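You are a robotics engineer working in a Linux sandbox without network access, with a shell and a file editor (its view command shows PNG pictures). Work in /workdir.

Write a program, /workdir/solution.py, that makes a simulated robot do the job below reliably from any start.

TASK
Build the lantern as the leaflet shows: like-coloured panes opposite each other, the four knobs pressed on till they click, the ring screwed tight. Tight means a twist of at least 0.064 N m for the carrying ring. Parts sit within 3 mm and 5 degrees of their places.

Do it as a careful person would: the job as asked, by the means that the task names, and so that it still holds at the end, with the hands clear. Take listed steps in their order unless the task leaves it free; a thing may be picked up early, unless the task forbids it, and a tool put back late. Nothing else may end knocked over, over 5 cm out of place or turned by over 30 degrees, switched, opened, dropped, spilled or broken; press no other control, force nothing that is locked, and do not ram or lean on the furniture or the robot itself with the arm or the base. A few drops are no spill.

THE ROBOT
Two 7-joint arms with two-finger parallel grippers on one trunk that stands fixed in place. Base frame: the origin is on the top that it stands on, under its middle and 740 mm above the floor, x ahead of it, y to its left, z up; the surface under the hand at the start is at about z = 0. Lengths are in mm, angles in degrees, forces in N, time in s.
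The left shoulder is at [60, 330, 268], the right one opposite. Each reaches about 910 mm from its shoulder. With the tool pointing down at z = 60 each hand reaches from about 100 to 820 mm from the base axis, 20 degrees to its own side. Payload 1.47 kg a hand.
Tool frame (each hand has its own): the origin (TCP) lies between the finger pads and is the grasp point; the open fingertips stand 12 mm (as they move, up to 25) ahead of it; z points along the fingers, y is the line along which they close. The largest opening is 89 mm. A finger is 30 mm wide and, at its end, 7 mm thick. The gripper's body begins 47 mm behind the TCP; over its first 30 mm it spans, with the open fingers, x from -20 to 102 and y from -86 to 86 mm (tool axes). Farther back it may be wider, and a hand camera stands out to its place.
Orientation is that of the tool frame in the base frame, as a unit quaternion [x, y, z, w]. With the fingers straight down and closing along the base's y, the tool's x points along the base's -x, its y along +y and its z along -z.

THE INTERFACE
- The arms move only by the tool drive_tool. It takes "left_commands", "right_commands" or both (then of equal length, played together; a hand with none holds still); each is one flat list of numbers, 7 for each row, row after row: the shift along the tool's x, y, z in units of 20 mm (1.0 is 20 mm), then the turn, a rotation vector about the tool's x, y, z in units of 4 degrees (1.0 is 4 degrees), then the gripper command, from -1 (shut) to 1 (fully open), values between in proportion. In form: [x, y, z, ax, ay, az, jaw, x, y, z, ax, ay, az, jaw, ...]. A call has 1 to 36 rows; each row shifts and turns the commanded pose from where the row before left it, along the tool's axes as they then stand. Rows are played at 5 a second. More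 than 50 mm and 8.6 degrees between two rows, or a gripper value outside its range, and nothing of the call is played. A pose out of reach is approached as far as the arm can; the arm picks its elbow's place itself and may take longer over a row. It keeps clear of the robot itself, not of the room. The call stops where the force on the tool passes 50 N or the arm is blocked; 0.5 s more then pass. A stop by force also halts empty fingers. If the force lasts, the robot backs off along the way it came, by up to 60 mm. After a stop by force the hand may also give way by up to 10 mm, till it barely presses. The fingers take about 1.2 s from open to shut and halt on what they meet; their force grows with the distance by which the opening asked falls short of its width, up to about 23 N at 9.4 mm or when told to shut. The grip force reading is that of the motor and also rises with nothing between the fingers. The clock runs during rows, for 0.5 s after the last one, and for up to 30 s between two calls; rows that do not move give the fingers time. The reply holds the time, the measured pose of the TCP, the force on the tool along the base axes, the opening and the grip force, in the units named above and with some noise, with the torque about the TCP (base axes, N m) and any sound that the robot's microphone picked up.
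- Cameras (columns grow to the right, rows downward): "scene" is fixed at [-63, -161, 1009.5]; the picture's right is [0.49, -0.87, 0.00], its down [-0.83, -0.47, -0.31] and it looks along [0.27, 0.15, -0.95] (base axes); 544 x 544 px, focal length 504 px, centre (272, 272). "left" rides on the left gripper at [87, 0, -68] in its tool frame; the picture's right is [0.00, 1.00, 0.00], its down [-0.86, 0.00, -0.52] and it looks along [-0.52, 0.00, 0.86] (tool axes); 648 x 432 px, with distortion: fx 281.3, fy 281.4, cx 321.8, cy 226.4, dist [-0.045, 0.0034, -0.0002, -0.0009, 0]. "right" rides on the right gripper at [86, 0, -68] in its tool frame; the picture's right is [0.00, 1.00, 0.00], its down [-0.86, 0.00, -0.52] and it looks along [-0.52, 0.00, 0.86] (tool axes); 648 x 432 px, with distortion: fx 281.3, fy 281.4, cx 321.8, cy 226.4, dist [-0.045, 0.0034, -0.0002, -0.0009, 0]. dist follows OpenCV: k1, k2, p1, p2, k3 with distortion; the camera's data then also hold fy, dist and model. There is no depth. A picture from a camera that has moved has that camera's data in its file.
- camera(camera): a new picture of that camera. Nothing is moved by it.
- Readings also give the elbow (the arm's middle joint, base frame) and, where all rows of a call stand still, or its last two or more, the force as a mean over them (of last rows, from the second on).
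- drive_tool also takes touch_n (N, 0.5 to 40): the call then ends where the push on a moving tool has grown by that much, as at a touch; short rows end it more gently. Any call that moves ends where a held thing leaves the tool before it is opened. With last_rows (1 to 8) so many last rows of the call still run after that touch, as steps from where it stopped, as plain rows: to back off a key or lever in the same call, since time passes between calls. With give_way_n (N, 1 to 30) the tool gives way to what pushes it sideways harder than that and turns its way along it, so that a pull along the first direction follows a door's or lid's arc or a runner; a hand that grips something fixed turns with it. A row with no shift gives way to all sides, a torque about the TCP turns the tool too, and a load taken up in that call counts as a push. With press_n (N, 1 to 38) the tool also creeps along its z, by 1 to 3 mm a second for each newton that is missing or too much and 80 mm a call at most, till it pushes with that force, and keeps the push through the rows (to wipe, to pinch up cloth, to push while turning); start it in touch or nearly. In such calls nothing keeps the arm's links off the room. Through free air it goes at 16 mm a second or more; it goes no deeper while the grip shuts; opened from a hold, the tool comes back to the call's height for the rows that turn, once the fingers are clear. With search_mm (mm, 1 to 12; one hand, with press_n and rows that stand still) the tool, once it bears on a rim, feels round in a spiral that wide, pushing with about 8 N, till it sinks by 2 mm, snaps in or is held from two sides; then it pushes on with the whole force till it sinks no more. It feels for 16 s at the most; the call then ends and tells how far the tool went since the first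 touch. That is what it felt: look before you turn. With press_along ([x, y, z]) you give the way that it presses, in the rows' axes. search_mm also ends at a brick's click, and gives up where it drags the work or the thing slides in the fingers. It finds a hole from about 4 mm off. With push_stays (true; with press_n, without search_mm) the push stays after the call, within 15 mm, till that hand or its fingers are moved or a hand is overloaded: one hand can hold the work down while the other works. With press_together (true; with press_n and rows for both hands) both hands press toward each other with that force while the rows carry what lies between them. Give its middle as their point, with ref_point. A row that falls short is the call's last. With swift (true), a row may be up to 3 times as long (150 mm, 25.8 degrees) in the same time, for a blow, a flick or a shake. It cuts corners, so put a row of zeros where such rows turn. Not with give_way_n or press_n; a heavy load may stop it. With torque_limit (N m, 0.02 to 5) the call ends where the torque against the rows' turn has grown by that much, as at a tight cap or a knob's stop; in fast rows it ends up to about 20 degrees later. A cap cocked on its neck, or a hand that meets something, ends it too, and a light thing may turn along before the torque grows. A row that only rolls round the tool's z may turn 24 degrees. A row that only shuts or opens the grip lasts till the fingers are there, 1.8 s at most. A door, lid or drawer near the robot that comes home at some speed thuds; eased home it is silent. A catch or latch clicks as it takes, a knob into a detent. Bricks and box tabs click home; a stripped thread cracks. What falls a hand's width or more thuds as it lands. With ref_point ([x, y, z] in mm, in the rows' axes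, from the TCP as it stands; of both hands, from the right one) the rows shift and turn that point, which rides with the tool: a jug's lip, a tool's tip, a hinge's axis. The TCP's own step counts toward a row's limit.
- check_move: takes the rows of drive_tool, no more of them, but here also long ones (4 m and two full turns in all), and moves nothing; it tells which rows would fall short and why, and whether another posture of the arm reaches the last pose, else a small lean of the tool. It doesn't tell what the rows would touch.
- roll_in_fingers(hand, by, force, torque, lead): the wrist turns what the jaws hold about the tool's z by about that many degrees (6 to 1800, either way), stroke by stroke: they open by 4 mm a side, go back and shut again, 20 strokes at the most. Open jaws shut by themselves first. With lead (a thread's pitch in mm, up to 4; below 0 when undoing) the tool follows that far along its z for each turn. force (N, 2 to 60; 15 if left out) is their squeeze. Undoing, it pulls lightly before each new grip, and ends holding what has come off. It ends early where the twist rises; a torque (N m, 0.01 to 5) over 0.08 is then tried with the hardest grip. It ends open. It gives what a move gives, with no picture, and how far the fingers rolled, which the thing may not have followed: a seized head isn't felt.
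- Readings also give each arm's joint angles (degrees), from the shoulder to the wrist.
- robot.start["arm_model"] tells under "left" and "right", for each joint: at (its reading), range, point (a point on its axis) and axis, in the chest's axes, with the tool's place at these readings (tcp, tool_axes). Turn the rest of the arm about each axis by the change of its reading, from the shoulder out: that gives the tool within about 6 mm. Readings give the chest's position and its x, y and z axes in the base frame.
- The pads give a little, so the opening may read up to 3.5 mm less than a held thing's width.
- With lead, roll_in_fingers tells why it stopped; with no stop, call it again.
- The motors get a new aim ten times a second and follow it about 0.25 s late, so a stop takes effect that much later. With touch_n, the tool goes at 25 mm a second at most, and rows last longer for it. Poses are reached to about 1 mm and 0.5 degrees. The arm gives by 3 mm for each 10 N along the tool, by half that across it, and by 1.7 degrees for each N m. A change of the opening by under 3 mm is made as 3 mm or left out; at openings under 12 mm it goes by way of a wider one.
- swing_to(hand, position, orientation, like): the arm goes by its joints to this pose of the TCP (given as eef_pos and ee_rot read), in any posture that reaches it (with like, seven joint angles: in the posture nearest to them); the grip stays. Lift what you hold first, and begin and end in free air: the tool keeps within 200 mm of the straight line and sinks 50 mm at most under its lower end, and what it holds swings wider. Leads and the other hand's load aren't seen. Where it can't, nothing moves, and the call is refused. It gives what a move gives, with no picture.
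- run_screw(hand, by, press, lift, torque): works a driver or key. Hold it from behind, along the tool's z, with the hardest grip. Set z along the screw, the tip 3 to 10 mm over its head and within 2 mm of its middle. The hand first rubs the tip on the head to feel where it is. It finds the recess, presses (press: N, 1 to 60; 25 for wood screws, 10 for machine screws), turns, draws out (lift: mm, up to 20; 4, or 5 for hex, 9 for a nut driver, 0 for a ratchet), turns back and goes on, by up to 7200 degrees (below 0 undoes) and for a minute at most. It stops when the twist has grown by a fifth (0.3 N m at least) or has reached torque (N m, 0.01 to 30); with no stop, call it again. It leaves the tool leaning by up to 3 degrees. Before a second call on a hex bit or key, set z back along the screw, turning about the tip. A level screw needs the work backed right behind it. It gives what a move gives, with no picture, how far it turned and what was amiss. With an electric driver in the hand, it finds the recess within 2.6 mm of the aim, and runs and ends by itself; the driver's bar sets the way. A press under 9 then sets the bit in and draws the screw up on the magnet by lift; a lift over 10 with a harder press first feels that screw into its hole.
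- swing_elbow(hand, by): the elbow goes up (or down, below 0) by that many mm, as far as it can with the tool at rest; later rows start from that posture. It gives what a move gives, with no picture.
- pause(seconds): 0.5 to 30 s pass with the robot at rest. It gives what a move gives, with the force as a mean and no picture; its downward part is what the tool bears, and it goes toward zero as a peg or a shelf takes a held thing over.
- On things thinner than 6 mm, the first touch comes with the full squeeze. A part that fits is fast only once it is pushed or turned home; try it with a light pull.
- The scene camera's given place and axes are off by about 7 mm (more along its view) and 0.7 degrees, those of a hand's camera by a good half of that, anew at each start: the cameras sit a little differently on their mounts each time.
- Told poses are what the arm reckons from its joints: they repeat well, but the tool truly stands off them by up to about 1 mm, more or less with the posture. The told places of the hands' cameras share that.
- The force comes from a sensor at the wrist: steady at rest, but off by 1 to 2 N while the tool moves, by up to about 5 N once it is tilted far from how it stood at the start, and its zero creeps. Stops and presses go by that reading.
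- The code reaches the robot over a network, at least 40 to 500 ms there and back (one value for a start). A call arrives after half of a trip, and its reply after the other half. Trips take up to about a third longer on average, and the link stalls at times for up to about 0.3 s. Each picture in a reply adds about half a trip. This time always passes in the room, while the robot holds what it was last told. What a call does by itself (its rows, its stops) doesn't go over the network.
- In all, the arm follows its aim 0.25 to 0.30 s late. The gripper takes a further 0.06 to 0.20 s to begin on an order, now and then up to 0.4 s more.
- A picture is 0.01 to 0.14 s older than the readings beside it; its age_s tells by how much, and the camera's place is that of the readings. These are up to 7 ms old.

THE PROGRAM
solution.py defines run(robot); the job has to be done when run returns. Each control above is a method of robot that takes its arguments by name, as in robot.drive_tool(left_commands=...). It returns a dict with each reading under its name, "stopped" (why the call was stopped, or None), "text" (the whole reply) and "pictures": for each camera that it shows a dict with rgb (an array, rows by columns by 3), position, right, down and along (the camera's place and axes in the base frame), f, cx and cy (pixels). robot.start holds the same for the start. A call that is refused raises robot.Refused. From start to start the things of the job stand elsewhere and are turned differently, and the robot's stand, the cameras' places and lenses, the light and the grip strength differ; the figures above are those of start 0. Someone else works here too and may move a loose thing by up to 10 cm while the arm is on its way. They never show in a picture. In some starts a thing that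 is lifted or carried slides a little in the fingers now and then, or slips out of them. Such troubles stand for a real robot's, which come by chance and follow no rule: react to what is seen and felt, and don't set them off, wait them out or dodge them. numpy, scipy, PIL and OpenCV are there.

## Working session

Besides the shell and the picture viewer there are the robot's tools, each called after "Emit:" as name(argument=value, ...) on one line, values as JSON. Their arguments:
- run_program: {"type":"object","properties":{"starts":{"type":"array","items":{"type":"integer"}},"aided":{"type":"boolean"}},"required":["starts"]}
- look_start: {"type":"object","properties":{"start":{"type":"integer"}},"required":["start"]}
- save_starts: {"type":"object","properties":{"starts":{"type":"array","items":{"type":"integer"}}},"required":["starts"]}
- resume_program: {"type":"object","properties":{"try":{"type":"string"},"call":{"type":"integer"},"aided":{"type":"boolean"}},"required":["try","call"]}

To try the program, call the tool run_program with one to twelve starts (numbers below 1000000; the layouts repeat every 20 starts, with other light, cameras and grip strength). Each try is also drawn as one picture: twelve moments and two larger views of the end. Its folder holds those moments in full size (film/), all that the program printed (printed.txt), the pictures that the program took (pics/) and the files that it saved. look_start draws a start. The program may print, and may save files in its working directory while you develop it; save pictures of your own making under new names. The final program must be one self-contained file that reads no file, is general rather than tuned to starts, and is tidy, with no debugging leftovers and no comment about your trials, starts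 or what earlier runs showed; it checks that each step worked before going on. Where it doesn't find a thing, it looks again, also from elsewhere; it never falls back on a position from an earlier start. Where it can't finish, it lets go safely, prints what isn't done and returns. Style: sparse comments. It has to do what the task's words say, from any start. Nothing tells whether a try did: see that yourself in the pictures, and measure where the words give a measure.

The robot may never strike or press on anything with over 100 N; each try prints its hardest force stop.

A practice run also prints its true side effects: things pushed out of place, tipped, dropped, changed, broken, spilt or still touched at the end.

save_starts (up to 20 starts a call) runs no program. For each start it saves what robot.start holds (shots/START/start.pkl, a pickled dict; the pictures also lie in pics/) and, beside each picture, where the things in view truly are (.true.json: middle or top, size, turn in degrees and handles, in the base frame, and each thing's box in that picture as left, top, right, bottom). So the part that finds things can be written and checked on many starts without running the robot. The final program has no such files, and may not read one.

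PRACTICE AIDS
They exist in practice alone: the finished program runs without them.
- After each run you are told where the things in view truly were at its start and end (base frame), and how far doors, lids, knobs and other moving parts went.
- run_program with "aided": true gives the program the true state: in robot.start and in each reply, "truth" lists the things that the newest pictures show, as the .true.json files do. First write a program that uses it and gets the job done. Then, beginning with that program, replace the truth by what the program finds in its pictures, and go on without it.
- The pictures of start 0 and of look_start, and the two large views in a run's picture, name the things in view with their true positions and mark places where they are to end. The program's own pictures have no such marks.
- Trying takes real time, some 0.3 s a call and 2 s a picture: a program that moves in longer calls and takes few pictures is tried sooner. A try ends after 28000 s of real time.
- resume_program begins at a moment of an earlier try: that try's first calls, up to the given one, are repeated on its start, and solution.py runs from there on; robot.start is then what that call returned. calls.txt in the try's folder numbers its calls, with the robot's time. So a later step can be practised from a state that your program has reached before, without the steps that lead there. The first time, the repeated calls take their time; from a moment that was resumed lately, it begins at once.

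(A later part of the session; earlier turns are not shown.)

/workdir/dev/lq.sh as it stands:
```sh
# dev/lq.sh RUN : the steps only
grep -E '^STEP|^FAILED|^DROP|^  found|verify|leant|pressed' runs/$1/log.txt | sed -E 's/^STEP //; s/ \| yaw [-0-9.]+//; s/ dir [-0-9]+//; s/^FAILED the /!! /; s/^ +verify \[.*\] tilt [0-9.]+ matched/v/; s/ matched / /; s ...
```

```bash
cd /workdir; cat src/p1*; cat dev/u3.py dev/u4.py dev/case.py dev/res.py dev/e_recover.py dev/mk.sh
```

```text
"""Builds the jali lantern: plinth, burner, posts, panes, roof, knobs and carrying ring.

Lengths are in mm and angles in degrees. A pose is a 4 x 4 matrix; a part's own frame has its
origin in the middle of its underside and z along its axis.
"""
from collections import namedtuple
from contextlib import suppress
from copy import copy
from functools import lru_cache
from itertools import chain, islice, product

import cv2
import numpy as np
from scipy.ndimage import minimum_filter1d
from scipy.optimize import minimize
from scipy.spatial.transform import Rotation

UP = np.array([0.0, 0.0, 1.0])
CORNERS = list(product((1, -1), (-1, 1)))


class Failed(Exception):
    """A step did not work."""


# ---------------------------------------------------------------- geometry

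def shift(x=0.0, y=0.0, z=0.0):
    pose = np.eye(4)
    pose[:3, 3] = x, y, z
    return pose


def turn(x=0.0, y=0.0, z=0.0):
    pose = np.eye(4)
    pose[:3, :3] = cv2.Rodrigues(np.radians(np.array([x, y, z], float)))[0]
    return pose


def flat(x, y, z, yaw):
    return shift(x, y, z) @ turn(z=yaw)


def nudged(pose, step):
    return pose @ shift(*step[:3]) @ turn(*step[3:6])


def moved(pose, points):
    return np.asarray(points, float) @ pose[:3, :3].T + pose[:3, 3]


def inverse(pose):
    return np.linalg.inv(pose)


def length(vector):
    return np.linalg.norm(vector, axis=-1)


def heading(vector):
    return np.degrees(np.arctan2(vector[1], vector[0]))


def tilt(pose):
    return np.degrees(np.arccos(np.clip(pose[2, 2], -1, 1)))


def apart(a, b):
    return length(a[:3, 3] - b[:3, 3])


def rotation_between(a, b):
    return np.degrees(Rotation.from_matrix(a[:3, :3].T @ b[:3, :3]).as_rotvec())


def between(a, b, share):
    pose = a @ turn(*(rotation_between(a, b) * share))
    pose[:3, 3] += (b[:3, 3] - a[:3, 3]) * share
    return pose


def raised(pose, height):
    return shift(z=height) @ pose


def along(a, b, step):
    count = max(apart(a, b), 2.5 * length(rotation_between(a, b))) // step
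    return [between(a, b, share) for share in np.linspace(0, 1, int(count) + 2)]


def through(poses, step):
    return [pose for a, b in zip(poses, poses[1:]) for pose in along(a, b, step)]


def alike(a, b):
    return apart(a, b) < 12 and length(rotation_between(a, b)) < 18


def grid(*axes):
    return np.stack(np.meshgrid(*axes, indexing='ij'), -1).reshape(-1, len(axes))


def span(low, high, step):
    return np.linspace(low, high, int(np.ceil(abs(high - low) / step)) + 1)


def circle(radius, z, count=16):
    angle = np.arange(count) * 2 * np.pi / count
    return np.c_[radius * np.cos(angle), radius * np.sin(angle), np.full(count, z)]


class Box:
    """A box in a frame, its upright edges rounded; a cylinder when fully rounded."""

    def __init__(self, pose, x, y, z, rounding=0.0):
        limits = np.array([x, y, z], float)
        self.pose = pose @ shift(*limits.mean(1))
        self.half = np.abs(limits[:, 1] - limits[:, 0]) / 2
        self.rounding = rounding
        extent = np.abs(pose[:3, :3]) @ self.half
        self.bounds = np.r_[self.pose[:3, 3] - extent, -self.pose[:3, 3] - extent]

    def distance(self, points):
        out = np.abs((points - self.pose[:3, 3]) @ self.pose[:3, :3]) - self.half
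        x, y, z = out[..., 0] + self.rounding, out[..., 1] + self.rounding, out[..., 2]
        side = np.hypot(x.clip(0), y.clip(0)) + np.maximum(x, y).clip(None, 0) - self.rounding
        return np.hypot(side.clip(0), z.clip(0)) + np.maximum(side, z).clip(None, 0)

    def hides(self, origin, rays, margin, reach=np.inf):
        start = (origin - self.pose[:3, 3]) @ self.pose[:3, :3]
        rate = 1 / (rays @ self.pose[:3, :3] + 1e-9)
        middle, half = -start * rate, (self.half + margin) * np.abs(rate)
        return (middle + half).min(-1).clip(None, reach) > (middle - half).max(-1).clip(0)


def block(pose, half, low, high):
    return Box(pose, (-half, half), (-half, half), (low, high))


def cylinder(pose, radius, low, high):
    return Box(pose, (-radius, radius), (-radius, radius), (low, high), radius)


# ---------------------------------------------------------------- the gripper

DOWN = turn(y=180)
CAMERA = shift(86.5, 0, -68) @ turn(y=-31.18) @ turn(z=90)


def fingertip(opening):
    """How far the fingertips stand ahead of the TCP."""
    return np.sqrt(55 ** 2 - (opening / 2 - 8.93) ** 2) - 30


def gripper_boxes(tool, opening):
    """The fingertips and fingers first, then the linkage, body, camera and wrist."""
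    end, half, boxes = fingertip(opening), opening / 2, []
    for x, width, z in ((15.5, 7, (end - 10, end)), (16, 14, (end - 40, end - 10)), (12, 30, (end - 62, end - 34))):
        boxes += [Box(tool, (-x, x), (side * half, side * (half + width)), z) for side in (1, -1)]
    reach = 54 + 0.36 * opening
    return boxes + [Box(tool, (-9, 9), (-reach, reach), (-72, -38)), Box(tool, (-24, 32), (-53, 53), (-160, -47)),
                    Box(tool, (-57, -24), (-30, 30), (-120, -83)), Box(tool, (32, 105), (-20, 20), (-100, -53)),
                    cylinder(tool, 40, -215, -110)]


@lru_cache(None)
def gripper_cloud(opening):
    """Points on the gripper's skin in the tool frame, and the room that each should keep."""
    points, room = [], []
    for index, box in enumerate(gripper_boxes(np.eye(4), opening)):
        step, margin = ((3.5, 0), (6, 1), (10, 3), (14, 7))[min(index // 2, 3)]
        cloud = moved(box.pose, grid(*[span(-half, half, step) for half in box.half]))
        cloud = cloud[np.abs(box.distance(cloud)) < step / 4]
        points.append(cloud)
        room.append(np.full(len(cloud), margin))
    return np.vstack(points), np.concatenate(room)


def clearance(points, room, boxes, most=40.0, least=-np.inf):
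    """By how much the points stay clear of the boxes beyond the room they should keep; exact between least and most."""
    bounds = np.r_[-points.T.max(1), points.T.min(1)] - room.max()
    gaps = (np.array([box.bounds for box in boxes]).reshape(-1, 6) + bounds).max(1)
    for index in np.argsort(gaps):
        if most < least or gaps[index] > max(most, 0):
            break
        most = min(most, (boxes[index].distance(points) - room).min())
    return most

exec(open('/workdir/dev/case.py').read())
for run,a,pose in pickle.load(open('/workdir/dev/pane_cases.pkl','rb')):
    J=JOB(run,a);S=J.scene;part=S.of(PANE,'lost')[0];part.locate(pose);t=time.time()
    G=list(any_grasps(part));boxes=S.obstacles([part])
    free=[g for g in G if min(room_along([g.tool],cloud_of(o),boxes) for o in (g.width,g.opening))>0.8]
    R=list(islice(pick_routes(S,J.hands,part,free),3));F=list(islice(pick_routes(S,J.hands,part,fitting_grasps(part)),3))
    print(run,a,part.middle,'grasps',len(G),'free',len(free),'fit',len(F),'routes',[(r.hand.name[0],r.grasp.width,r.grasp.opening,round(tilt(r.goal)),round(r.cost,1)) for r in R],'%.1fs'%(time.time()-t))
exec(open('/workdir/dev/case.py').read())
for run,a,pose in pickle.load(open('/workdir/dev/pane_cases.pkl','rb'))[2:]:
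    J=JOB(run,a);S=J.scene;part=S.of(PANE,'lost')[0];part.locate(pose);t=time.time()
    G=list(any_grasps(part));boxes=S.obstacles([part])
    print(run,a,part.middle,'normal',pose[:3,1],'corners',moved(pose,grid((-39,39),[0],(0,93))).round().tolist())
    L=[]
    for g in G:
        r=[min(room_along([g.tool],cloud_of(o),[b]) for o in (g.width,g.opening)) for b in boxes];i=np.argsort(r)[:2]
        L.append((r[i[0]],g.opening,round(tilt(g.tool)),[(round(r[k],1),boxes[k].pose[:3,3].round().tolist()) for k in i]))
    for l in sorted(L,key=lambda l:-l[0])[:3]: print('   ',l[1:])
print(ps(S.tray),ps(S.leaflet),ps(J.plinth.pose))
exec(open('/workdir/dev/lib.py').read())
SCENE=[None]
def JOB(run,n):
    v=RV(run,n);k=int(run.split('start')[1])
    class RB:
        start=pickle.load(open('/workdir/shots/%d/start.pkl'%(k%20),'rb'))
        class Refused(Exception): pass
    J=Job(RB);S=SC(v);J.scene.tray,J.scene.leaflet,J.scene.parts=S.tray,S.leaflet,S.parts
    J.plinth=S.of(PLINTH)[0];J.site=J.plinth.pose;J.surveyed=True;J.v=v
    return J

import glob
def restore(robot,run,n):
    J=Job(robot);K={k.name:k for k in (KNOB,RING,BURNER,POST,PANE,ROOF,PLINTH)};S=J.scene
    for f in sorted(glob.glob('/workdir/runs/%s/*.pkl'%run))[:n]:
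        r=pickle.load(open(f,'rb'));h=J.hands[list(r['pictures'])[0]=='right'];h.lens.fix=r['fix'];h.lens.offsets=[r['offset']]*9;h.lens.felt=r['felt']
    S.tray,S.leaflet=r['scene']['tray'],r['scene']['leaflet']
    for k,p,s,l,red in r['scene']['parts']:
        S.parts.append(Part(K[k],p,state=s));S.parts[-1].leaning=l;S.parts[-1].red=red
        if s=='held': h.part,h.held=S.parts[-1],r['held']
    J.plinth=S.of(PLINTH)[0];J.site=J.plinth.pose
    for h in J.hands:
        h.parked=abs(h.pose[1,3])>530
        if h.pose[2,3]<250: h.way_out=[raised(h.pose,20),raised(h.pose,300-h.pose[2,3])]
    return J

class Trial(Job):
    def drop(self, hand):
        log('DROP', hand.part.kind.name, ps(hand.pose @ hand.held))
        self.dropped[hand.part.kind] += 1
        hand.part.was_dropped = True
        hand.grip(hand.opening + 7)
        hand.grip(0)

    def wants(self, part):
        return part.kind in LONG and not hasattr(part, 'was_dropped') and self.dropped[part.kind] < 2 and len(self.scene.of(part.kind, 'fitted')) >= self.first[part.kind]

    def pick(self, part, routes, bound_for=None):
        Job.pick(self, part, routes, bound_for)
        hand, u = self.loaded(), self.rng.random()
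        if bound_for and self.wants(part) and u < 0.75:
            if u < 0.35:
                hand.go(shift(*self.rng.uniform(-4, 4, 2), self.rng.uniform(-15, 10)) @ hand.aim)
            else:
                hand.go(between(hand.aim, hand.way_out[0], self.rng.uniform(0.3, 1)))
                hand.go(shift(*(self.plinth.pose - hand.aim)[:2, 3] * self.rng.uniform(0.05, 0.3), 0) @ hand.aim)
            self.drop(hand)

    def lower(self, hand, goal, fit):
        if self.wants(hand.part):
            hand.go(shift(*self.rng.uniform(-25, 25, 2), 15) @ hand.aim)
            self.dropping = True
            self.drop(hand)
        Job.lower(self, hand, goal, fit)

def run(robot):
    job = Trial(robot)
    job.rng = np.random.default_rng(int(abs(robot.start['left_eef_pos'][1]) * 1000))
    job.dropped = {POST: 0, PANE: 0}
    job.first = {POST: job.rng.integers(3), PANE: job.rng.integers(3)}
    job.seats = job.seats[1:9]
    try:
        job.build()
    except Failed as error:
        print(f'Not done: {job.undone()} ({error}).')
    finally:
        job.finish()
#!/bin/bash
# dev/mk.sh [experiment]  -> solution.py with the dev lines
cd /workdir; cat src/p1.py dev/dbg.py $(ls src/p[2-9].py) $1 > solution.py; python3 -m py_compile solution.py
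```

```bash
cd /workdir; cat src/p5*
```

```text
# ---------------------------------------------------------------- the table and what stands on it

FELT = 12
FELT_EDGES = rectangle((-114, 114), (-354, 354), FELT, 8)
POST_HOLES = [shift(70, 170 + 50 * i, 16) for i in range(4)]
PANE_SLOTS = [shift(40, -163 - 50 * i, 16.3) for i in range(4)]
ROOF_REST = shift(-50, 250, 20)
PEGS = [(85, -85)] + [(-63, -150 - 50 * i) for i in range(4)]
LEAFLET_LEAN = turn(y=28.7)
LEAFLET_EDGES = placed(LEAFLET_LEAN, np.vstack(
    [line((0, -210, 1), (0, 210, 1), 8)] + [line((0, y, 1), (0, y, 200), 8) for y in (-210, 210)]))
COUNTS = {BURNER: 1, KNOB: 4, RING: 1}
WORK_AREA = (40, 680), (-620, 680)


def from_above(views, material, z, step, boxes=()):
    """A material's map on one level: the mean over the pictures that show each place."""
    x, y = (np.arange(*limits, step) for limits in WORK_AREA)
    points = grid(x, y, [z]).reshape(len(x), len(y), 3)
    total, count = 0, 0
    for view in views:
        pixels = view.project(points)
        shown = view.inside(pixels) & (view.sample(view.map('dark'), pixels) < 0.5)
        total = total + shown * view.sample(view.map(material), pixels)
        count = count + shown
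    values = total / np.maximum(count, 1)
    for box in boxes:
        values[box.distance(points) < 0] = -1
    return values.astype(np.float32), points


def best_match(values, points, shape, radius, yaws):
    """The flat pose at which the weights shape(x, y) agree best with the map, and how well, up to 1."""
    step = points[1, 0, 0] - points[0, 0, 0]
    side = np.arange(-(radius // step), radius // step + 1) * step
    best = -np.inf, None
    for yaw in yaws:
        weights = shape(*moved(turn(z=-yaw), grid(side, side, [0])).T[:2]).reshape(len(side), -1).astype(np.float32)
        match = cv2.filter2D(values, -1, weights / np.abs(weights).sum(), borderType=cv2.BORDER_CONSTANT)
        at = np.unravel_index(np.argmax(match), match.shape)
        if match[at] > best[0]:
            best = match[at], flat(*points[at][:2], 0, yaw)
    return best[1], best[0]


def framed(half_x, half_y, band):
    def shape(x, y):
        out = np.maximum(np.abs(x) - half_x, np.abs(y) - half_y)
        return (out < 0) * 1.0 - (out >= 0) * (out < band)
    return shape


def find_tray(views):
    pose, match = best_match(*from_above(views, 'felt', FELT, 4), framed(114, 354, 20), 400, range(-16, 17))
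    pose, matched = fit_pose(views, FELT_EDGES, pose, [6, 6, 0.01, 0.01, 0.01, 1], (4, 3, 2, 2))
    if match < 0.2 or matched < 0.08:
        raise Failed('the tray is not seen')
    return pose


def find_leaflet(views):
    def front(x, y):
        return (np.abs(y) < 210) * (np.abs(x) < 14) * np.sign(x) - (np.abs(np.abs(y) - 220) < 10) * (np.abs(x - 5) < 5)

    pose, match = best_match(*from_above(views, 'white', 0, 3), front, 240, range(-24, 25))
    if match < 0.3:
        return None
    return fit_pose(views, LEAFLET_EDGES, pose, [5, 15, 0.01, 0.01, 0.01, 2], (10, 6, 4, 2))[0]


def four_holes(view, place):
    """The flat pose near a place at which one picture shows dark holes at the four corners, and how clearly."""
    side = span(-100, 100, 1)
    points = (grid(side, side, [0]) + place).reshape(len(side), len(side), 3)
    pixels = view.project(points)
    light = np.log(view.sample(view.image, pixels)[..., 1] + 4)
    holes = cv2.morphologyEx(light, cv2.MORPH_BLACKHAT, np.ones((15, 15), np.uint8)).clip(0, 0.5) * view.inside(pixels)
    holes = cv2.GaussianBlur(holes.astype(np.float32), (0, 0), 2.5)
    best = 0, np.eye(4)
    for yaw in np.arange(0, 90, 1.5):
        corners = np.round(moved(turn(z=yaw), [(43 * i, 43 * j, 0) for i, j in CORNERS])).astype(int)
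        match = np.sort([holes[65 + x:136 + x, 65 + y:136 + y] for x, y, _ in corners], 0)[:3].mean(0)
        x, y = np.unravel_index(np.argmax(match), match.shape)
        if match[x, y] > best[0]:
            best = match[x, y], flat(*points[65 + x, 65 + y], yaw)
    return best[1], best[0]


def fit_plate(views, place, edges, height):
    """Fits the plinth's or the roof's top plate, which may lie tilted over the tray's edge."""
    fits = []
    for view in views:
        pose, clarity = four_holes(view, place)
        if clarity > 0.08:
            ray = (pose[:3, 3] - view.origin) / (view.origin[2] - place[2])
            for drop in (0, 6, 12, 18):
                start = raised(shift(*ray * drop) @ pose, -height)
                start = fit_pose([view], edges, start, [4, 4, 3, 5, 5, 2], (4, 3, 2))[0]
                fits.append(fit_pose(views, edges, start, [3, 3, 4, 3, 3, 2], (4, 3, 2, 2)))
    return max(fits, key=lambda fit: fit[1], default=(None, 0))


class Scene:
    """What is known of the table: the tray, the leaflet and every part."""

    def __init__(self, hands):
        self.tray = self.leaflet = None
        self.hands, self.parts, self.berth = hands, [], (100, 195)
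        self.stand = [cylinder(np.eye(4), 62, 0, 230), cylinder(shift(-20), 60, 0, 1100)]
        self.bases = [cylinder(shift(*hand.base[:2]), 72, 0, 335) for hand in hands]

    def of(self, kind, *states):
        return [part for part in self.parts if part.kind is kind and (not states or part.state in states)]

    def small_parts(self):
        return [part for kind in SMALL for part in self.of(kind, 'loose')]

    def standing(self, without=()):
        return [part for part in self.parts if part.state not in ('held', 'lost') and part not in without]

    def backdrop(self):
        return [] if self.leaflet is None else [Box(self.leaflet @ LEAFLET_LEAN, (0, 150), (-210, 210), (0, 302))]

    def furniture(self):
        boxes = self.stand + self.bases + self.backdrop()
        if self.tray is not None:
            boxes += [Box(self.tray, (-5, 85), (-335, -141), (0, 32)), Box(self.tray, (55, 85), (149, 346), (0, 32))]
            boxes += [Box(self.tray, (-100, 0), (y - 5, y + 5), (0, 20)) for y in (225, 275)]
            boxes += [cylinder(self.tray @ shift(*peg), 2.5, 0, 24) for peg in PEGS]
        return boxes

    def ground(self):
        tray = [] if self.tray is None else [Box(self.tray, (-120, 120), (-360, 360), (-20, FELT))]
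        return tray + [block(np.eye(4), 2000, -500, 0)]

    def things(self, without=()):
        return self.furniture() + [box for part in self.standing(without) for box in part.boxes()]

    def other_arm(self, hand):
        """The other arm's shoulder, and all of that arm while it holds a part out."""
        others = [other for other in self.hands if hand and other.name != hand.name]
        return [box for other in others for box in [cylinder(shift(*other.base[:2]), *self.berth, 340)]
                + (other.boxes() if other.offering else [])]

    def obstacles(self, without=(), hand=None):
        return self.ground() + self.things(without) + self.other_arm(hand)

    def arm_room(self, hand, joints):
        """By how much the forearm and wrist stay clear in these postures; the robot itself may be passed more closely."""
        middles, radii = hand.arm.balls(joints)
        others = [box for box in self.ground() + self.things() if box not in self.stand + self.bases]
        return min(clearance(middles, radii, others, 10),
                   clearance(middles, np.full(len(radii), 45), self.stand + self.other_arm(hand), 10))

    def later(self, kind, site):
        """The scene as it will be when a small part's turn has come, with a wide berth round the other arm."""
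        later = copy(self)
        later.berth = 122, 0
        if kind is BURNER:
            later.parts = self.standing(self.of(PLINTH)) + [Part(PLINTH, site)]
        else:
            later.parts = self.of(KNOB, 'loose') + self.of(RING, 'loose') + [Part(LANTERN, site)]
        return later

    def height(self):
        return max([140] + [moved(part.pose, part.kind.points)[:, 2].max() for part in self.standing()])

    def from_edge(self, place):
        """How far a place lies outside the tray's edge; below 0 on the tray."""
        x, y, _ = np.abs(moved(inverse(self.tray), place))
        return max(x - 120, y - 360)

    def level(self, place):
        return FELT if self.from_edge(place) < 0 else 0

    def stock_racks(self):
        for kind, places in ((POST, POST_HOLES), (PANE, PANE_SLOTS), (ROOF, [ROOF_REST])):
            self.parts += [Part(kind, self.tray @ place, state='racked') for place in places]

    def find_plate(self, views, kind):
        """The pose of the plinth or the roof, or None."""
        edges, height = (PLINTH_EDGES, PLINTH_HEIGHT) if kind is PLINTH else (ROOF_EDGES, 3)
        others = [block(part.pose, 75, -100, 100) for part in self.standing(self.of(kind)) if part.kind in (PLINTH, ROOF)]
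        values, points = from_above(views, 'brass', FELT + height, 2, others + self.furniture() * (kind is PLINTH))
        pose, match = best_match(values, points, framed(57, 57, 24), 116, range(0, 90, 6))
        place = pose[:3, 3] + UP * (FELT + height + 8 * (kind is ROOF))
        pose, matched = fit_plate(self.best_views(views, place, self.of(kind))[:3], place, edges, height)
        log(kind.name, match, matched, pose is not None and ps(pose))  #D
        return pose if match > 0.3 and matched > 0.3 else None

    def best_views(self, views, place, without=()):
        """The pictures that show a place, those from the most nearly above and most freely first."""
        around, boxes = np.vstack([circle(10, 4, 6), circle(22, 4, 6)]) + place, self.things(without)
        seen = [(view.shows(around, boxes).mean(), view) for view in views]
        rank = [(length(view.origin - place) / share ** 2, view) for share, view in seen if share > 0.4]
        return [view for _, view in sorted(rank, key=lambda entry: entry[0])]

    def evidence(self, view, without=()):
        """Maps of where a picture shows loose brass or copper; 0 where a known thing is in the way."""
        known = self.backdrop() + [box for part in self.standing(without) for box in part.boxes()]
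        known += [] if any(part.kind in SMALL for part in without) else self.bases
        shown = ~view.hidden(known, 2.5) & ~view.hidden(view.fingers(), 0)
        border = view.hidden([Box(self.tray, (x, x), (-357, 357), (11, 11)) for x in (-117, 117)]
                             + [Box(self.tray, (-117, 117), (y, y), (11, 11)) for y in (-357, 357)], 3.5)
        brass = np.where(border, ramp(view.map('gold'), 0.6, 1.0) - 0.4, view.map('brass'))
        return {'brass': brass * shown, 'copper': view.map('copper') * shown, 'green': view.map('green') * shown}

    def find_small(self, views, without=()):
        """The small parts in the pictures that are not yet known, the clearest first."""
        maps = {view: self.evidence(view, without) for view in views}
        found = []
        for material in ('copper', 'brass'):
            tried = []
            for place in spots({view: maps[view][material] for view in views}):
                pair = self.best_views(views, place, without)[:2]
                if (not pair or any(length(place - other) < 12 for other in tried)
                        or any(box.distance(place) < 5 for part in found for box in part.boxes())):
                    continue
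                tried.append(place)
                best = None
                for kind in (KNOB, RING) if material == 'brass' else (BURNER,):
                    patches = [Patch(view, kind, place, maps[view][material], 12 + kind.half.max()) for view in pair]
                    part = self.identify(patches, place)
                    if part is not None and (best is None or part.score > 1.3 * best.score):
                        best = part
                found += [best] if best else []
        return distinct(found)

    def traces(self, view, part):
        """Maps of the brass and the glass that a picture may show of a post or a pane, from 0 to 1."""
        maps, colour = self.evidence(view, [part]), 'copper' if part.red else 'green'
        plates = [plate for plate in self.standing() if plate.kind in (PLINTH, ROOF)]
        tops = [block(plate.pose, 54, 0, 1) if plate.kind is ROOF else block(plate.pose, 54, 37, 38) for plate in plates]
        on_top = view.hidden(tops, 0) & ~view.hidden(self.things(plates + [part])[len(self.furniture()):] + view.fingers(), 2)
        ridges = ramp(np.abs(cv2.Laplacian(np.log(view.image[..., 1] + 4), -1, ksize=3)), 0.05, 0.3)
        brass = np.where(on_top, 2 * ramp(cv2.GaussianBlur(ridges, (0, 0), 2), 0.2, 0.6) - 1, maps['brass'])
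        coloured = [box for other in self.standing([part]) for box in other.boxes()
                    if other.kind is PANE and other.red == part.red or other.kind is BURNER and part.red]
        glass = np.where(view.map(colour) * ~view.hidden(coloured + self.backdrop() + self.bases + view.fingers(), 2.5) > 0,
                         view.map(colour), maps[colour])
        glass = cv2.morphologyEx(glass, cv2.MORPH_CLOSE, np.ones((5, 5), np.uint8))
        return np.interp(np.dstack([brass, glass]), (-1, 0, 1), (0, 0.15, 1)).astype(np.float32)

    def find_long(self, views, part, place, earlier=()):
        """The likeliest pose of a fallen post or pane and its match; it is sought around a place, if one is given."""
        limits = WORK_AREA if place is None else [(at - 200, at + 200) for at in place[:2]]
        places = grid(*[span(*limit, 5) for limit in limits], span(4, 164, 10))
        pose = hunt({view: self.traces(view, part) for view in views}, part.kind, places)
        views = sorted(views, key=lambda view: length(view.origin - moved(pose, part.kind.middle)))[:5]
        boxes = self.things([part])
        if part.kind is POST:
            fits = [fit_post(views, start, boxes) for start in (pose, *earlier)] + [seek_standing(views, part.pose, boxes)]
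        else:
            fits = [fit_pane(views, [pose, *earlier], boxes)]
        fits = [(pose, matched * all(box.distance(moved(pose, part.kind.middle)) > 0 for box in boxes)) for pose, matched in fits]
        pose, matched = max(fits, key=lambda fit: fit[1])
        log('  found', part.kind.name, ps(pose), 'matched %.2f' % matched)  #D
        sunk = max(FELT * (self.from_edge(point) < -3) - point[2] for point in moved(pose, part.kind.cloud))
        pose = raised(pose, np.clip(sunk, 0, 4))
        # A pane looks the same either way up; its foot is taken to be the end that is nearer to where it fell.
        other = pose @ shift(z=93) @ turn(x=180)
        nearer = length((other - part.pose)[:2, 3]) < length((pose - part.pose)[:2, 3])
        if part.kind is PANE and (tilt(other) < 45 or tilt(pose) > 45 and nearer):
            pose = other
        return pose, matched

    def take_stock(self, views):
        """Gives the small parts that are lost or not yet known the places where the pictures show them."""
        found = self.find_small(views)
        for kind, count in COUNTS.items():
            self.parts += [Part(kind, None, state='lost') for _ in range(count - len(self.of(kind)))]
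            for part, seen in zip(self.of(kind, 'lost'), [part for part in found if part.kind is kind]):
                part.pose, part.leaning, part.state = seen.pose, seen.leaning, 'loose'
                tlog(views, part)  #D

    def tell_colours(self, views):
        """Marks the two redder panes as red."""
        def redness(pane):
            points, boxes = moved(pane.pose, grid(span(-26, 26, 3), [0], span(30, 82, 3))), self.things([pane])
            values = [view.sample(view.map('red'), view.project(points))[0][view.shows(points, boxes)] for view in views
                      if abs(moved(inverse(pane.pose), view.origin)[1]) > 60]
            if not sum(map(len, values)):
                raise Failed('a pane is not seen')
            log('  redness', np.mean(np.concatenate(values)))  #D
            return np.mean(np.concatenate(values))

        for pane in sorted(self.of(PANE), key=redness)[2:]:
            pane.red = True

    def identify(self, patches, place):
        """The part as the patches show it, or None."""
        kind = patches[0].kind
        near_edge = abs(self.from_edge(place)) < 14 + 2 * kind.half.max()
        levels = (0, FELT) if near_edge and len(patches) > 1 else (self.level(place),)
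        fits = [refine(patches, guess.pose, False) for level in levels for guess in guesses(patches[0], place, level, False)[:2]]
        part = max(fits, key=merit)
        if min(patch.fill(part.pose) for patch in patches) < 0.15 * (not near_edge):
            return None
        floor = self.level(part.middle)
        sunk = abs(moved(part.pose, kind.points)[:, 2].min() - floor) > 3
        starts = [part] + guesses(patches[0], place, 0 if near_edge else floor, True)[:3]
        free = max((refine(patches, start.pose, True) for start in starts), key=lambda fit: fit.score)
        flat_score = part.score  #D
        if len(patches) > 1 and (sunk or free.score > 1.1 * part.score):
            part, part.leaning = free, True
        fill, contrast = np.mean([(patch.fill(part.pose), patch.contrast(part.pose)) for patch in patches], 0)
        log('  ident', kind.name, part.middle, ps(part.pose)[-20:], 'lean', part.leaning, '%.0f/%.0f fill %.2f con %.2f' % (flat_score, free.score, fill, contrast))  #D
        filled = fill > (0.2 if kind is BURNER else 0.5)
        return part if filled and contrast > 0.8 and -4 < part.middle[2] - floor < 45 else None


def spots(maps):
    """Places where the pictures agree that the material lies on the table or the tray, the strongest first."""
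    x, y = (np.arange(*limits, 2) for limits in WORK_AREA)
    best = np.full((len(x), len(y)), -1.0)
    heights = np.zeros(best.shape)
    for z in (8, 20, 30):
        points = grid(x, y, [z]).reshape(len(x), len(y), 3)
        total, count = 0, 0.3
        for view, values in maps.items():
            pixels = view.project(points)
            weight = view.inside(pixels) * (view.origin[2] / length(points - view.origin)) ** 6
            seen = view.sample(values, pixels)
            total, count = total + weight * seen, count + weight * np.abs(seen)
        blobs = cv2.GaussianBlur(total / count, (0, 0), 2)
        heights[blobs > best] = z
        best = np.maximum(best, blobs)
    found = []
    while best.max() > 0.1 and len(found) < 40:
        i, j = np.unravel_index(np.argmax(best), best.shape)
        found.append(np.array([x[i], y[j], heights[i, j]]))
        cv2.circle(best, (int(j), int(i)), 7, -1, -1)
    return found


def distinct(parts):
    """The best of each group of sightings that overlap."""
    kept = []
    for part in sorted(parts, key=lambda part: -part.score):
        if all(min(box.distance(part.middle) for box in other.boxes()) > 4 for other in kept):
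            kept.append(part)
    return kept
```

```bash
cd /workdir; cat src/p7*; sed -n 1,140p src/p4.py
```

```text
# ---------------------------------------------------------------- moving the hands

class Crew:
    """Moves the two hands about the scene, one at a time."""

    def __init__(self, robot):
        self.hands = [Hand(robot, 'left'), Hand(robot, 'right')]
        self.scene = Scene(self.hands)
        self.route, self.shunned, self.sweeps = None, [], 0
        SCENE[0] = self.scene  #D

    def loaded(self):
        return next((hand for hand in self.hands if hand.part), None)

    def other(self, hand):
        return self.hands[hand is self.hands[0]]

    def cloud(self, hand, sag=0):
        """The hand's points, with its load sunk so far in the fingers."""
        load = (hand.part.kind, shift(z=sag * (hand.part.kind in LONG)) @ hand.held) if hand.part else ()
        return cloud_of(max(0, hand.opening), *load)

    def move(self, hand, pose, **options):
        hand.go(pose, **options)
        if hand.stopped:
            raise Failed(f'the {hand.name} hand was stopped ({hand.stopped})')

    def leave(self, hand):
        """Goes back up the way that the hand came."""
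        while hand.way_out:
            self.move(hand, hand.way_out[0], step=40)
            hand.way_out.pop(0)

    def fly(self, hand, pose, joints):
        """Swings to a pose at flying height, by way of higher postures if need be."""
        self.leave(hand)
        boxes, cloud = self.scene.obstacles(hand=hand), self.cloud(hand)
        high = hand.postures(flat(340, 230 * hand.side, 440, 135 * hand.side) @ DOWN)[0]
        lifted = [np.r_[high[:4], wrist[4:]] for wrist in (hand.joints, (hand.joints + joints) / 2, joints)]
        aside = hand.postures(hand.parking)[0]
        ways = [[aside]] + [[np.r_[aside[:6], roll]] for roll in (hand.joints[6], joints[6], 0)]
        if not flipped(hand.joints) and not flipped(joints):
            ways = [lifted[1:2], [high], lifted[::2], [lifted[0], high, lifted[2]]] + ways[:1]
        ends = [hand.joints, joints]
        least = min(10, room_along(hand.arm.forward(ends)[0], cloud, boxes) - 1)
        least_for_arm = min(0, self.scene.arm_room(hand, ends) - 3)
        for stops in [[]] + ways:
            legs = zip([hand.joints, *stops], [*stops, joints])
            path = np.vstack([np.linspace(a, b, int(np.abs(a - b).max() / 4) + 2) for a, b in legs])
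            if (room_along(hand.arm.forward(path)[0], cloud, boxes, least) >= least
                    and self.scene.arm_room(hand, path) >= least_for_arm):
                if all(map(hand.swing, stops)) and hand.swing(joints, pose):
                    return True
                if hand.stopped:
                    raise Failed(f'the {hand.name} hand was stopped ({hand.stopped})')
        log('   no flight', hand.joints, joints)  #D
        return False

    def park(self, hand):
        if not hand.parked:
            hand.parked = any(self.fly(hand, hand.parking, joints) for joints in hand.postures(hand.parking)[:3])
            if not hand.parked:
                away = shift(0, 60 * hand.side, 70) @ hand.aim
                if room_along(along(hand.aim, away, 15), self.cloud(hand), self.scene.obstacles(hand=hand)) > 5:
                    hand.way_out = [away]
                raise Failed(f'the {hand.name} hand cannot get out of the way')

    def cuts_across(self, route):
        """Whether the hand can go straight on to the route's near pose."""
        hand = route.hand
        return (hand.way_out and length(rotation_between(hand.aim, route.near)) < 100 and apart(hand.aim, route.near) < 330
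                and all(room_along(along(hand.aim, route.near, 15), self.cloud(hand, sag), self.scene.obstacles(hand=hand), least)
                        >= least for sag, least in ((0, 6), (27, 0)))
                and follow(self.scene, hand, hand.joints, along(hand.aim, route.near, 60) + [route.goal]) is not None
                and hand.can_go(route.near, route.goal, route.near, route.top))

    def approach(self, routes):
        """Takes a hand to the near pose of the first of the routes that works."""
        for route in islice(routes, 12):
            hand, self.route = route.hand, route
            log(' route', hand.name, 'cost %.1f' % route.cost, ps(route.goal), route.joints.round())  #D
            if not self.other(hand).offering:
                self.park(self.other(hand))
            hand.parked = False
            direct = self.cuts_across(route)
            if direct:
                self.move(hand, route.near, step=40, wait=1)
            elif not (self.fly(hand, route.top, route.joints) and hand.can_go(route.near, route.goal)):
                hand.barred.append(route)
                continue
            hand.way_out = [route.top]
            if hand.part is None:
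                hand.open(route.grasp.opening if route.grasp else 89)
            if not direct:
                self.move(hand, route.near, wait=1)
            if apart(hand.pose, route.near) < 4:
                return route
        raise Failed('no hand can get there')

    def views_of(self, place, count, distance=175, hands=None):
        """Pictures of a place from different sides; where it is looked at again, from new ones."""
        def likeness(route):
            eye = moved(route.goal, CAMERA[:3, 3]) - place
            return max(eye @ (view.origin - place) / length(eye) / length(view.origin - place) for view in views)

        def cost(route):
            return route.cost + route.hand.effort(route.joints) + 5 * sum(alike(route.goal, other.goal) for other in self.shunned)

        more = filter(None, vantages(self.scene, hands or self.hands, place, distance))
        routes = list(islice(more, 14))
        views = [self.approach(sorted(routes, key=cost)).hand.look('view')]
        self.shunned.append(self.route)
        with suppress(Failed):
            while len(views) < count:
                others = [route for route in routes if likeness(route) < 0.9]
                if not others and len(views) == 1:
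                    others = list(islice((route for route in chain(routes, more) if likeness(route) < 0.975), 8))
                views.append(self.approach(sorted(others, key=cost)).hand.look('view'))
        return views

    def sweep(self):
        """Pictures of the whole table from straight above, from other places than the last times."""
        dx, dy = ((0, 0), (-60, -70), (70, 60), (-60, 60), (70, -70))[self.sweeps % 5]
        self.sweeps += 1
        views = []
        for hand in sorted(self.hands, key=lambda hand: hand.parked):
            for x, y in ((250, 80), (250, 250), (250, 420), (410, 420), (410, 250), (410, 80)):
                tool = flat(x + dx, (y + dy) * hand.side, self.scene.height() + 180, 90 * hand.side) @ turn(y=31) @ DOWN
                route = plan_route(self.scene, hand, tool @ shift(*-CAMERA[:3, 3]), 89, 0, least=5)
                if route:
                    with suppress(Failed):
                        views.append(self.approach([route]).hand.look('sweep'))
        if not views:
            raise Failed('no hand can look over the table')
        return views

    def ease(self, hand, rest):
        """Backs off until the force on the tool is as it was at rest."""
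        hand.aim = hand.pose
        for _ in range(4):
            if length(hand.force - rest) > 2:
                hand.go(shift(*(hand.force - rest) * (0.2, 0.2, 0.42)) @ hand.aim, step=3, wait=1)
                hand.aim = hand.pose

    def press(self, hand, force, rest):
        """Presses straight down for a moment."""
        hand.drive(hand.still(8), press_n=force, press_along=(-UP @ hand.pose[:3, :3]).tolist())
        self.ease(hand, rest)

    def lower(self, hand, goal, fit):
        """Lowers the load into its seat; where it meets a rim, it lifts the load and tries beside it."""
        rest, edge = hand.force, np.inf
        for across, aside in fit.probes:
            seat = shift(*(np.cross(UP, goal[:3, 1]) * across + goal[:3, 1] * aside)) @ goal
            hand.go(raised(seat, fit.entry + 4 if edge == np.inf else edge + 4), step=5, touch_n=fit.touch)
            if not hand.stopped:
                seat = shift(*0.8 * (hand.aim - hand.pose)[:2, 3]) @ seat
                hand.go(raised(seat, fit.entry + 3), wait=1, touch_n=fit.touch)
            if not hand.stopped:
                hand.go(raised(seat, fit.entry - 6), step=1.5, touch_n=fit.touch)
            if not hand.stopped:
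                hand.go(raised(seat, -8), step=3.5, touch_n=fit.touch)
            short = hand.pose[2, 3] - goal[2, 3]
            log('  probe %.1f %.1f short by %.1f' % (across, aside, short), hand.force - rest)  #D
            if 2 < short < fit.entry - 2.5:
                self.press(hand, 11, rest)
                short = hand.pose[2, 3] - goal[2, 3]
                log('  pressed, short by %.1f' % short)  #D
            if -fit.slack - 2 < short < min(fit.slack, edge - fit.entry / 3):
                return
            edge = max(short, min(edge - 1, fit.entry))
            self.move(hand, raised(hand.aim, edge + 4 - short), step=4)
            if not max(-fit.slack, fit.entry - 20) < short < fit.entry + 8:
                break
        raise Failed(f'the {hand.part.kind.name} does not go into its seat')

    def let_go(self, hand, opening, state=None):
        if hand.part and state:
            hand.part.pose, hand.part.state = hand.pose @ hand.held, state
        hand.part = None
        hand.grip(opening)
        self.move(hand, between(hand.aim, hand.way_out[0], min(1, 25 / max(1, apart(hand.aim, hand.way_out[0])))), step=8)
        self.move(hand, hand.way_out[0], wait=1)
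        hand.way_out.pop(0)


# ---------------------------------------------------------------- loose parts and their outlines

def lathe(profile):
    return [np.vstack([circle(r0, z0), circle(r1, z1)]) for (z0, r0), (z1, r1) in zip(profile, profile[1:])]


def brick(x, y, low, high):
    return grid((-x, x), (-y, y), (low, high))


def hoop(radius, tube, height):
    ball = np.vstack([circle(tube, 0, 8), circle(tube, 0, 8)[:, [0, 2, 1]], circle(tube, 0, 8)[:, [2, 0, 1]]])
    knots = circle(radius, 0, 12)[:, [0, 2, 1]] + (0, 0, height)
    return [np.vstack([a + ball, b + ball]) for a, b in zip(knots, np.roll(knots, 1, 0))]


class Kind:
    """A sort of part.

    pieces: convex pieces of its outline; solids: (half x, half y, low, high, round) for keeping clear;
    lying: the tilt of its axis and the height of its middle where it lies flat;
    period: the turn about its axis after which it looks the same.
    """

    def __init__(self, name, material, pieces, solids, lying, period):
        self.name, self.material, self.solids, self.lying, self.period = name, material, solids, lying, period
        self.symmetric = period < 90
        self.points = np.vstack(pieces)
        self.cuts = np.cumsum([0] + [len(piece) for piece in pieces])
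        self.half = np.ptp(self.points, axis=0) / 2
        self.middle = np.array([0, 0, self.half[2]])
        self.cloud = np.vstack([self.points] + [grid(span(-x, x, 14), span(-y, y, 14), span(low, high, 14))
                                                for x, y, low, high, rounded in solids if not rounded and x > 6])

    def pose(self, middle, direction, slope, roll=90):
        return flat(*middle, direction) @ turn(y=slope) @ turn(z=roll) @ shift(*-self.middle)


KNOB = Kind('knob', 'brass', lathe([(0, 7), (3, 7), (5.5, 5.6), (9, 8), (17, 8), (22, 4.2), (26, 0.8)]),
            [(8, 8, 0, 20, True), (5, 5, 20, 26, True)], (87, 8), 20)
RING = Kind('ring', 'brass', lathe([(0, 9.5), (8, 9.3), (13, 7), (16, 4)]) + hoop(15, 3.1, 30),
            [(9.5, 9.5, 0, 16, True), (18, 3, 21, 39, False), (13, 3, 15, 48, False)], (99, 6.3), 180)
BURNER = Kind('burner', 'copper',
              lathe([(32, 2), (30, 21), (20, 20.3), (14.5, 17.8), (11, 14), (8.5, 11), (5, 15), (0, 14.7)]),
              [(16, 16, 0, 12, True), (21, 21, 12, 32, True)], (76, 18.5), 20)
POST = Kind('post', 'brass', [brick(5, 5, 0, 16), brick(7, 7, 16, 111)] + lathe([(111, 3), (124, 1.5)]),
            [(5, 5, 0, 16, False), (7, 7, 16, 111, False), (3, 3, 111, 124, True)], (90, 7), 90)
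PANE = Kind('pane', 'brass', [brick(39, 1.5, 0, 93)], [(39, 1.5, 0, 93, False)], (90, 1.5), 180)
ROOF = Kind('roof', 'brass', [brick(56, 56, 0, 3)] + lathe([(3, 34), (18, 32), (38, 11), (54, 12), (65, 2.5)]),
            [(56, 56, 0, 3, False), (34, 34, 3, 26, True), (25, 25, 26, 37, True), (12, 12, 37, 54, True),
             (2.5, 2.5, 54, 65, True)], (0, 32.5), 90)
PLINTH = Kind('plinth', 'brass', [brick(64, 64, 0, 24), brick(56, 56, 24, 38)] + lathe([(38, 21), (43, 21)]),
              [(64, 64, 0, 24, False), (56, 56, 24, 38, False), (21, 21, 38, 43, True)], (0, 21.5), 90)
LANTERN = Kind('lantern', 'brass', [brick(64, 64, 0, 197)],
               [(64, 64, 0, 24, False), (56, 56, 24, 162, False), (25, 25, 162, 197, True)], (0, 98), 90)
SMALL = (KNOB, RING, BURNER)
LONG = (POST, PANE)


class Part:
    """state is one of racked, loose, held, offered, fitted and lost."""

    def __init__(self, kind, pose, score=0.0, state='loose'):
        self.kind, self.pose, self.score, self.state = kind, pose, score, state
        self.home, self.misses = pose, 0
        self.leaning = self.inspected = self.handy = self.sought = self.red = False

    def lose(self, near):
        self.pose, self.state = near, 'lost'
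        self.leaning = self.inspected = self.handy = self.sought = False

    def locate(self, pose):
        self.pose, self.state, self.inspected = pose, 'loose', True
        if self.kind in LONG and tilt(pose) < 9 and self.middle[2] < (68 if self.kind is PANE else 86):
            if length(self.middle[:2] - self.home[:2, 3]) < 5:
                self.pose, self.state = self.home, 'racked'

    @property
    def upright(self):
        return tilt(self.pose) < (40 if self.kind is BURNER else 12)

    @property
    def middle(self):
        return moved(self.pose, self.kind.middle)

    def boxes(self):
        return [Box(self.pose, (-x, x), (-y, y), (low, high), x * rounded) for x, y, low, high, rounded in self.kind.solids]


class Patch:
    """An enlarged cut of a material map, on which outlines are drawn and scored."""
    ZOOM = 3

    def __init__(self, view, kind, middle, values, room=16):
        self.view, self.kind = view, kind
        scale = view.focal[0] / max(30, (middle - view.origin) @ view.axes[:, 2])
        self.area = (self.ZOOM * scale) ** -2
        size = int(min(200, (length(kind.half) + room) * scale))
        self.corner = np.round(view.project(middle)) - size
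        warp = np.c_[np.eye(2) / self.ZOOM, self.corner]
        self.values = cv2.warpAffine(values, warp, (2 * size * self.ZOOM,) * 2,
                                     flags=cv2.INTER_LINEAR | cv2.WARP_INVERSE_MAP)

    def outline(self, pose):
        pixels = (self.view.project(moved(pose, self.kind.points)) - self.corner) * self.ZOOM
        pixels = (pixels.clip(-2000, 2000) * 16).astype(np.int32)
        mask = np.zeros(self.values.shape, np.uint8)
        # A standing burner's wall mirrors the ground: only its top counts.
        cuts = self.kind.cuts[:2] if self.kind is BURNER and pose[2, 2] > 0.95 else self.kind.cuts
        for first, last in zip(cuts, cuts[1:]):
            cv2.fillConvexPoly(mask, cv2.convexHull(pixels[first:last]), 1, cv2.LINE_8, 4)
        return mask

    def score(self, pose):
        mask = self.outline(pose)
        return cv2.mean(self.values, mask)[0] * cv2.countNonZero(mask) * self.area

    def slide(self, pose):
        """The pose shifted, on its level, to where its outline fits best."""
        mask = self.outline(pose)
        x, y, width, height = cv2.boundingRect(mask)
        if not width:
            return pose, 0.0
        match = cv2.matchTemplate(self.values[::2, ::2].copy(),
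                                  mask[y:y + height:2, x:x + width:2].astype(np.float32), cv2.TM_CCORR)
        _, best, _, at = cv2.minMaxLoc(match)
        middle = moved(pose, self.kind.middle)
        pixel = self.view.project(middle) + (2 * np.array(at) - (x, y)) / self.ZOOM
        return shift(*(self.view.on_level(pixel, middle[2])[0] - middle)) @ pose, 4 * best * self.area

    def shown(self, pose):
        """How much of the outline the picture tells anything about, up to 1."""
        return cv2.mean(np.abs(self.values), self.outline(pose))[0]

    def fill(self, pose):
        """How wholly the outline is filled with the material where it can be seen, up to 1."""
        return cv2.mean(self.values, self.outline(pose))[0] / max(0.35, self.shown(pose))

    def contrast(self, pose):
        """How much more of the material lies inside the outline than around it, from 0 to 2."""
```

```bash
cd /workdir; ls runs/028_start206 | grep -v pkl | head; ls runs/028_start206/film; bash dev/lq.sh 028_start206 | tail -40; python3 dev/u3.py; python3 dev/u4.py
```

```text
calls.txt
film
film.png
log.txt
pics
printed.txt
solution.py
00_0s.png
01_36s.png
02_119s.png
03_171s.png
04_274s.png
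05_378s.png
06_581s.png
07_798s.png
08_989s.png
09_1160s.png
10_1434s.png
11_1618s.png
survey @0;plan @81;tidy plinth @81;put_down right @130;tidy plinth @130;set_plinth @130;!! plinth slipped ;search plinth @130;set_plinth @130;tidy burner @130;fetch burner @130;fetch burner @130;mount burner @130;v 0.60;[post 0.69][post 0.71][post 0.56][post 0.84]tidy pane @391;[pane 0.77][pane 0.51]v 0.73;[pane 0.87]fetch pane @516;mount pane @533;!! pane slipped ;search pane @539;found pane (369.9 22.5 20.7 tilt 89.9) 0.78;found pane (370.1 22.4 20.7 tilt 90.0) 0.77;fetch pane @570;search pane @584;found pane (393.8 59.3 18.9 tilt 89.9) 0.78;found pane (393.7 59.3 18.1 tilt 89.9) 0.79;fetch pane @584;hand_over right pane @584;!! pane slipped ;search pane @584;found pane (458.3 92.2 13.8 tilt 92.3) 0.73;found pane (458.7 92.2 13.1 tilt 92.3) 0.64;fetch pane @584;search pane @584;found pane (463.6 -24.5 11.8 tilt 89.0) 0.75;found pane (463.8 -24.5 11.7 tilt 89.2) 0.77;fetch pane @584;search pane @772;found pane (457.4 6.5 12.2 tilt 88.9) 0.76;found pane (457.5 6.4 12.3 tilt 88.9) 0.79;fetch pane @798;search pane @823;found pane (453.4 36.0 13.4 tilt 89.8) 0.77;found pane (453.4 35.9 13.0 tilt 89.6) 0.75;fetch pane @850;search pane @876;found pane (450.4 6.7 14.2 tilt 89.8) 0.74;found pane (450.4 6.6 14.1 tilt 89.9) 0.78;fetch pane @902;search pane @915;found pane (451.4 99.5 14.8 tilt 90.1) 0.70;found pane (451.6 99.2 14.3 tilt 90.1) 0.74;fetch pane @915;FAILED no pane can be taken ;fetch pane @915;FAILED no pane can be taken ;fetch pane @915;search pane @915;found pane (451.8 99.3 15.1 tilt 90.1) 0.75;found pane (451.6 99.4 14.0 tilt 90.1) 0.77;fetch pane @915;FAILED no pane can be taken ;fetch pane @915;search pane @915;found pane (447.3 -18.6 15.9 tilt 89.5) 0.78;found pane (447.3 -18.6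 15.4 tilt 89.6) 0.77;fetch pane @915;search pane @915;found pane (446.7 74.6 16.1 tilt 90.2) 0.76;found pane (446.8 74.6 15.6 tilt 90.2) 0.77;fetch pane @915;search pane @1141;found pane (445.5 74.9 15.7 tilt 90.3) 0.76;found pane (445.9 -18.2 14.9 tilt 89.7) 0.76;fetch pane @1164;search pane @1191;found pane (445.5 75.0 15.7 tilt 90.4) 0.75;found pane (446.1 -18.2 15.0 tilt 89.7) 0.77;fetch pane @1222;search pane @1242;found pane (446.0 -18.0 14.9 tilt 89.7) 0.74;found pane (446.1 -18.2 15.0 tilt 89.9) 0.77;fetch pane @1272;search pane @1295;found pane (445.8 -18.0 14.9 tilt 89.6) 0.74;found pane (446.2 -18.1 14.9 tilt 89.7) 0.75;fetch pane @1330;search pane @1350;found pane (446.9 74.8 16.0 tilt 90.1) 0.76;found pane (447.1 74.5 15.3 tilt 90.0) 0.73;fetch pane @1359;search pane @1359;found pane (446.6 74.8 15.3 tilt 90.3) 0.73;found pane (447.4 -18.3 15.1 tilt 89.9) 0.73;fetch pane @1420;search pane @1420;found pane (446.8 74.8 15.7 tilt 90.2) 0.77;found pane (447.5 -18.4 15.0 tilt 89.9) 0.76;fetch pane @1420;search pane @1420;found pane (446.9 75.0 16.4 tilt 90.4) 0.79;found pane (447.0 74.8 16.0 tilt 90.3) 0.76;fetch pane @1420;search pane @1420;found pane (447.2 -18.2 15.8 tilt 89.7) 0.73;found pane (447.0 74.5 15.4 tilt 90.1) 0.73;fetch pane @1420;
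028_start205 60 [312.66 -18.72 158.56] grasps 12 free 2 fit 3 routes [('l', 78, 89, 135, np.float64(32.2)), ('r', 78, 89, 135, np.float64(32.6)), ('l', 78, 89, 135, np.float64(33.8))] 2.1s
028_start205 64 [317.28  -5.24 146.  ] grasps 132 free 14 fit 0 routes [('l', 78, 89, 148, np.float64(9.4)), ('r', 78, 89, 148, np.float64(9.8)), ('l', 78, 89, 163, np.float64(10.1))] 0.7s
028_start205 81 [317.16 -33.28  93.53] grasps 92 free 3 fit 0 routes [] 1.1s
028_start206 148 [447.18  28.31  15.75] grasps 132 free 0 fit 0 routes [] 0.2s
028_start206 57 [386.74  65.8   20.67] grasps 132 free 0 fit 0 routes [] 0.5s
028_start206 68 [468.26  46.73  11.14] grasps 132 free 0 fit 0 routes [] 0.2s
028_start206 73 [460.84  21.86  12.38] grasps 132 free 0 fit 0 routes [] 0.2s
028_start206 78 [454.34  52.83  13.14] grasps 132 free 0 fit 0 routes [] 0.2s
028_start205 81 [317.16 -33.28  93.53] normal [ 0.61  0.37 -0.7 ] corners [[358.0, -76.0, 107.0], [286.0, -62.0, 51.0], [349.0, -4.0, 136.0], [276.0, 9.0, 80.0]]
    (89, 155, [(np.float64(7.5), [363.0, -57.0, 152.0]), (np.float64(8.8), [277.0, -60.0, 152.0])])
    (84, 155, [(np.float64(7.5), [363.0, -57.0, 152.0]), (np.float64(8.8), [277.0, -60.0, 152.0])])
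    (89, 155, [(np.float64(3.6), [363.0, -57.0, 152.0]), (np.float64(8.3), [277.0, -60.0, 98.0])])
028_start206 148 [447.18  28.31  15.75] normal [ 0.23 -0.    0.97] corners [[485.0, -18.0, 6.0], [485.0, 75.0, 7.0], [409.0, -18.0, 25.0], [409.0, 75.0, 25.0]]
    (84, 167, [(np.float64(-7.0), [653.0, 59.0, 96.0]), (np.float64(4.2), [416.0, 10.0, 12.0])])
    (84, 167, [(np.float64(-7.0), [653.0, 59.0, 96.0]), (np.float64(4.2), [416.0, 10.0, 12.0])])
    (84, 167, [(np.float64(-7.0), [653.0, 59.0, 96.0]), (np.float64(4.3), [416.0, 10.0, 12.0])])
028_start206 57 [386.74  65.8   20.67] normal [-0.16  0.06 -0.98] corners [[334.0, 36.0, 27.0], [367.0, 123.0, 27.0], [406.0, 9.0, 14.0], [439.0, 96.0, 14.0]]
    (84, 148, [(np.float64(-4.5), [291.0, 126.0, 43.0]), (np.float64(-3.9), [291.0, 126.0, 24.0])])
    (89, 148, [(np.float64(-6.1), [291.0, 126.0, 43.0]), (np.float64(-3.9), [291.0, 126.0, 24.0])])
    (89, 149, [(np.float64(-7.9), [334.0, 126.0, 96.0]), (np.float64(-5.1), [291.0, 126.0, 24.0])])
028_start206 68 [468.26  46.73  11.14] normal [0.19 0.   0.98] corners [[515.0, 9.0, 2.0], [496.0, 100.0, 6.0], [440.0, -7.0, 16.0], [421.0, 84.0, 20.0]]
    (84, 150, [(np.float64(-15.6), [653.0, 59.0, 96.0]), (np.float64(-0.5), [0.0, 0.0, -250.0])])
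    (84, 150, [(np.float64(-15.6), [653.0, 59.0, 96.0]), (np.float64(-0.5), [0.0, 0.0, -250.0])])
    (89, 150, [(np.float64(-17.2), [653.0, 59.0, 96.0]), (np.float64(-0.5), [0.0, 0.0, -250.0])])
028_start206 73 [460.84  21.86  12.38] normal [-0.23 -0.   -0.97] corners [[426.0, -27.0, 21.0], [420.0, 66.0, 22.0], [502.0, -22.0, 3.0], [496.0, 71.0, 4.0]]
    (84, 161, [(np.float64(-19.5), [653.0, 59.0, 96.0]), (np.float64(-2.3), [0.0, 0.0, -250.0])])
    (84, 161, [(np.float64(-19.5), [653.0, 59.0, 96.0]), (np.float64(-2.3), [0.0, 0.0, -250.0])])
    (84, 148, [(np.float64(-19.7), [653.0, 59.0, 96.0]), (np.float64(-2.3), [0.0, 0.0, -250.0])])
028_start206 78 [454.34  52.83  13.14] normal [ 0.26 -0.    0.97] corners [[495.0, 9.0, 2.0], [489.0, 102.0, 4.0], [420.0, 4.0, 22.0], [414.0, 96.0, 24.0]]
    (84, 160, [(np.float64(-15.3), [653.0, 59.0, 96.0]), (np.float64(-2.6), [0.0, 0.0, -250.0])])
    (84, 160, [(np.float64(-15.3), [653.0, 59.0, 96.0]), (np.float64(-2.6), [0.0, 0.0, -250.0])])
    (84, 148, [(np.float64(-15.3), [653.0, 59.0, 96.0]), (np.float64(-2.6), [0.0, 0.0, -250.0])])
(330.7 95.3 -0.0 | yaw 0.0 tilt 0.0 dir -109) (514.9 58.5 0.0 | yaw 0.4 tilt 0.0 dir -111) (290.5 125.6 12.0 | yaw -0.0 tilt 0.0 dir 0)
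```

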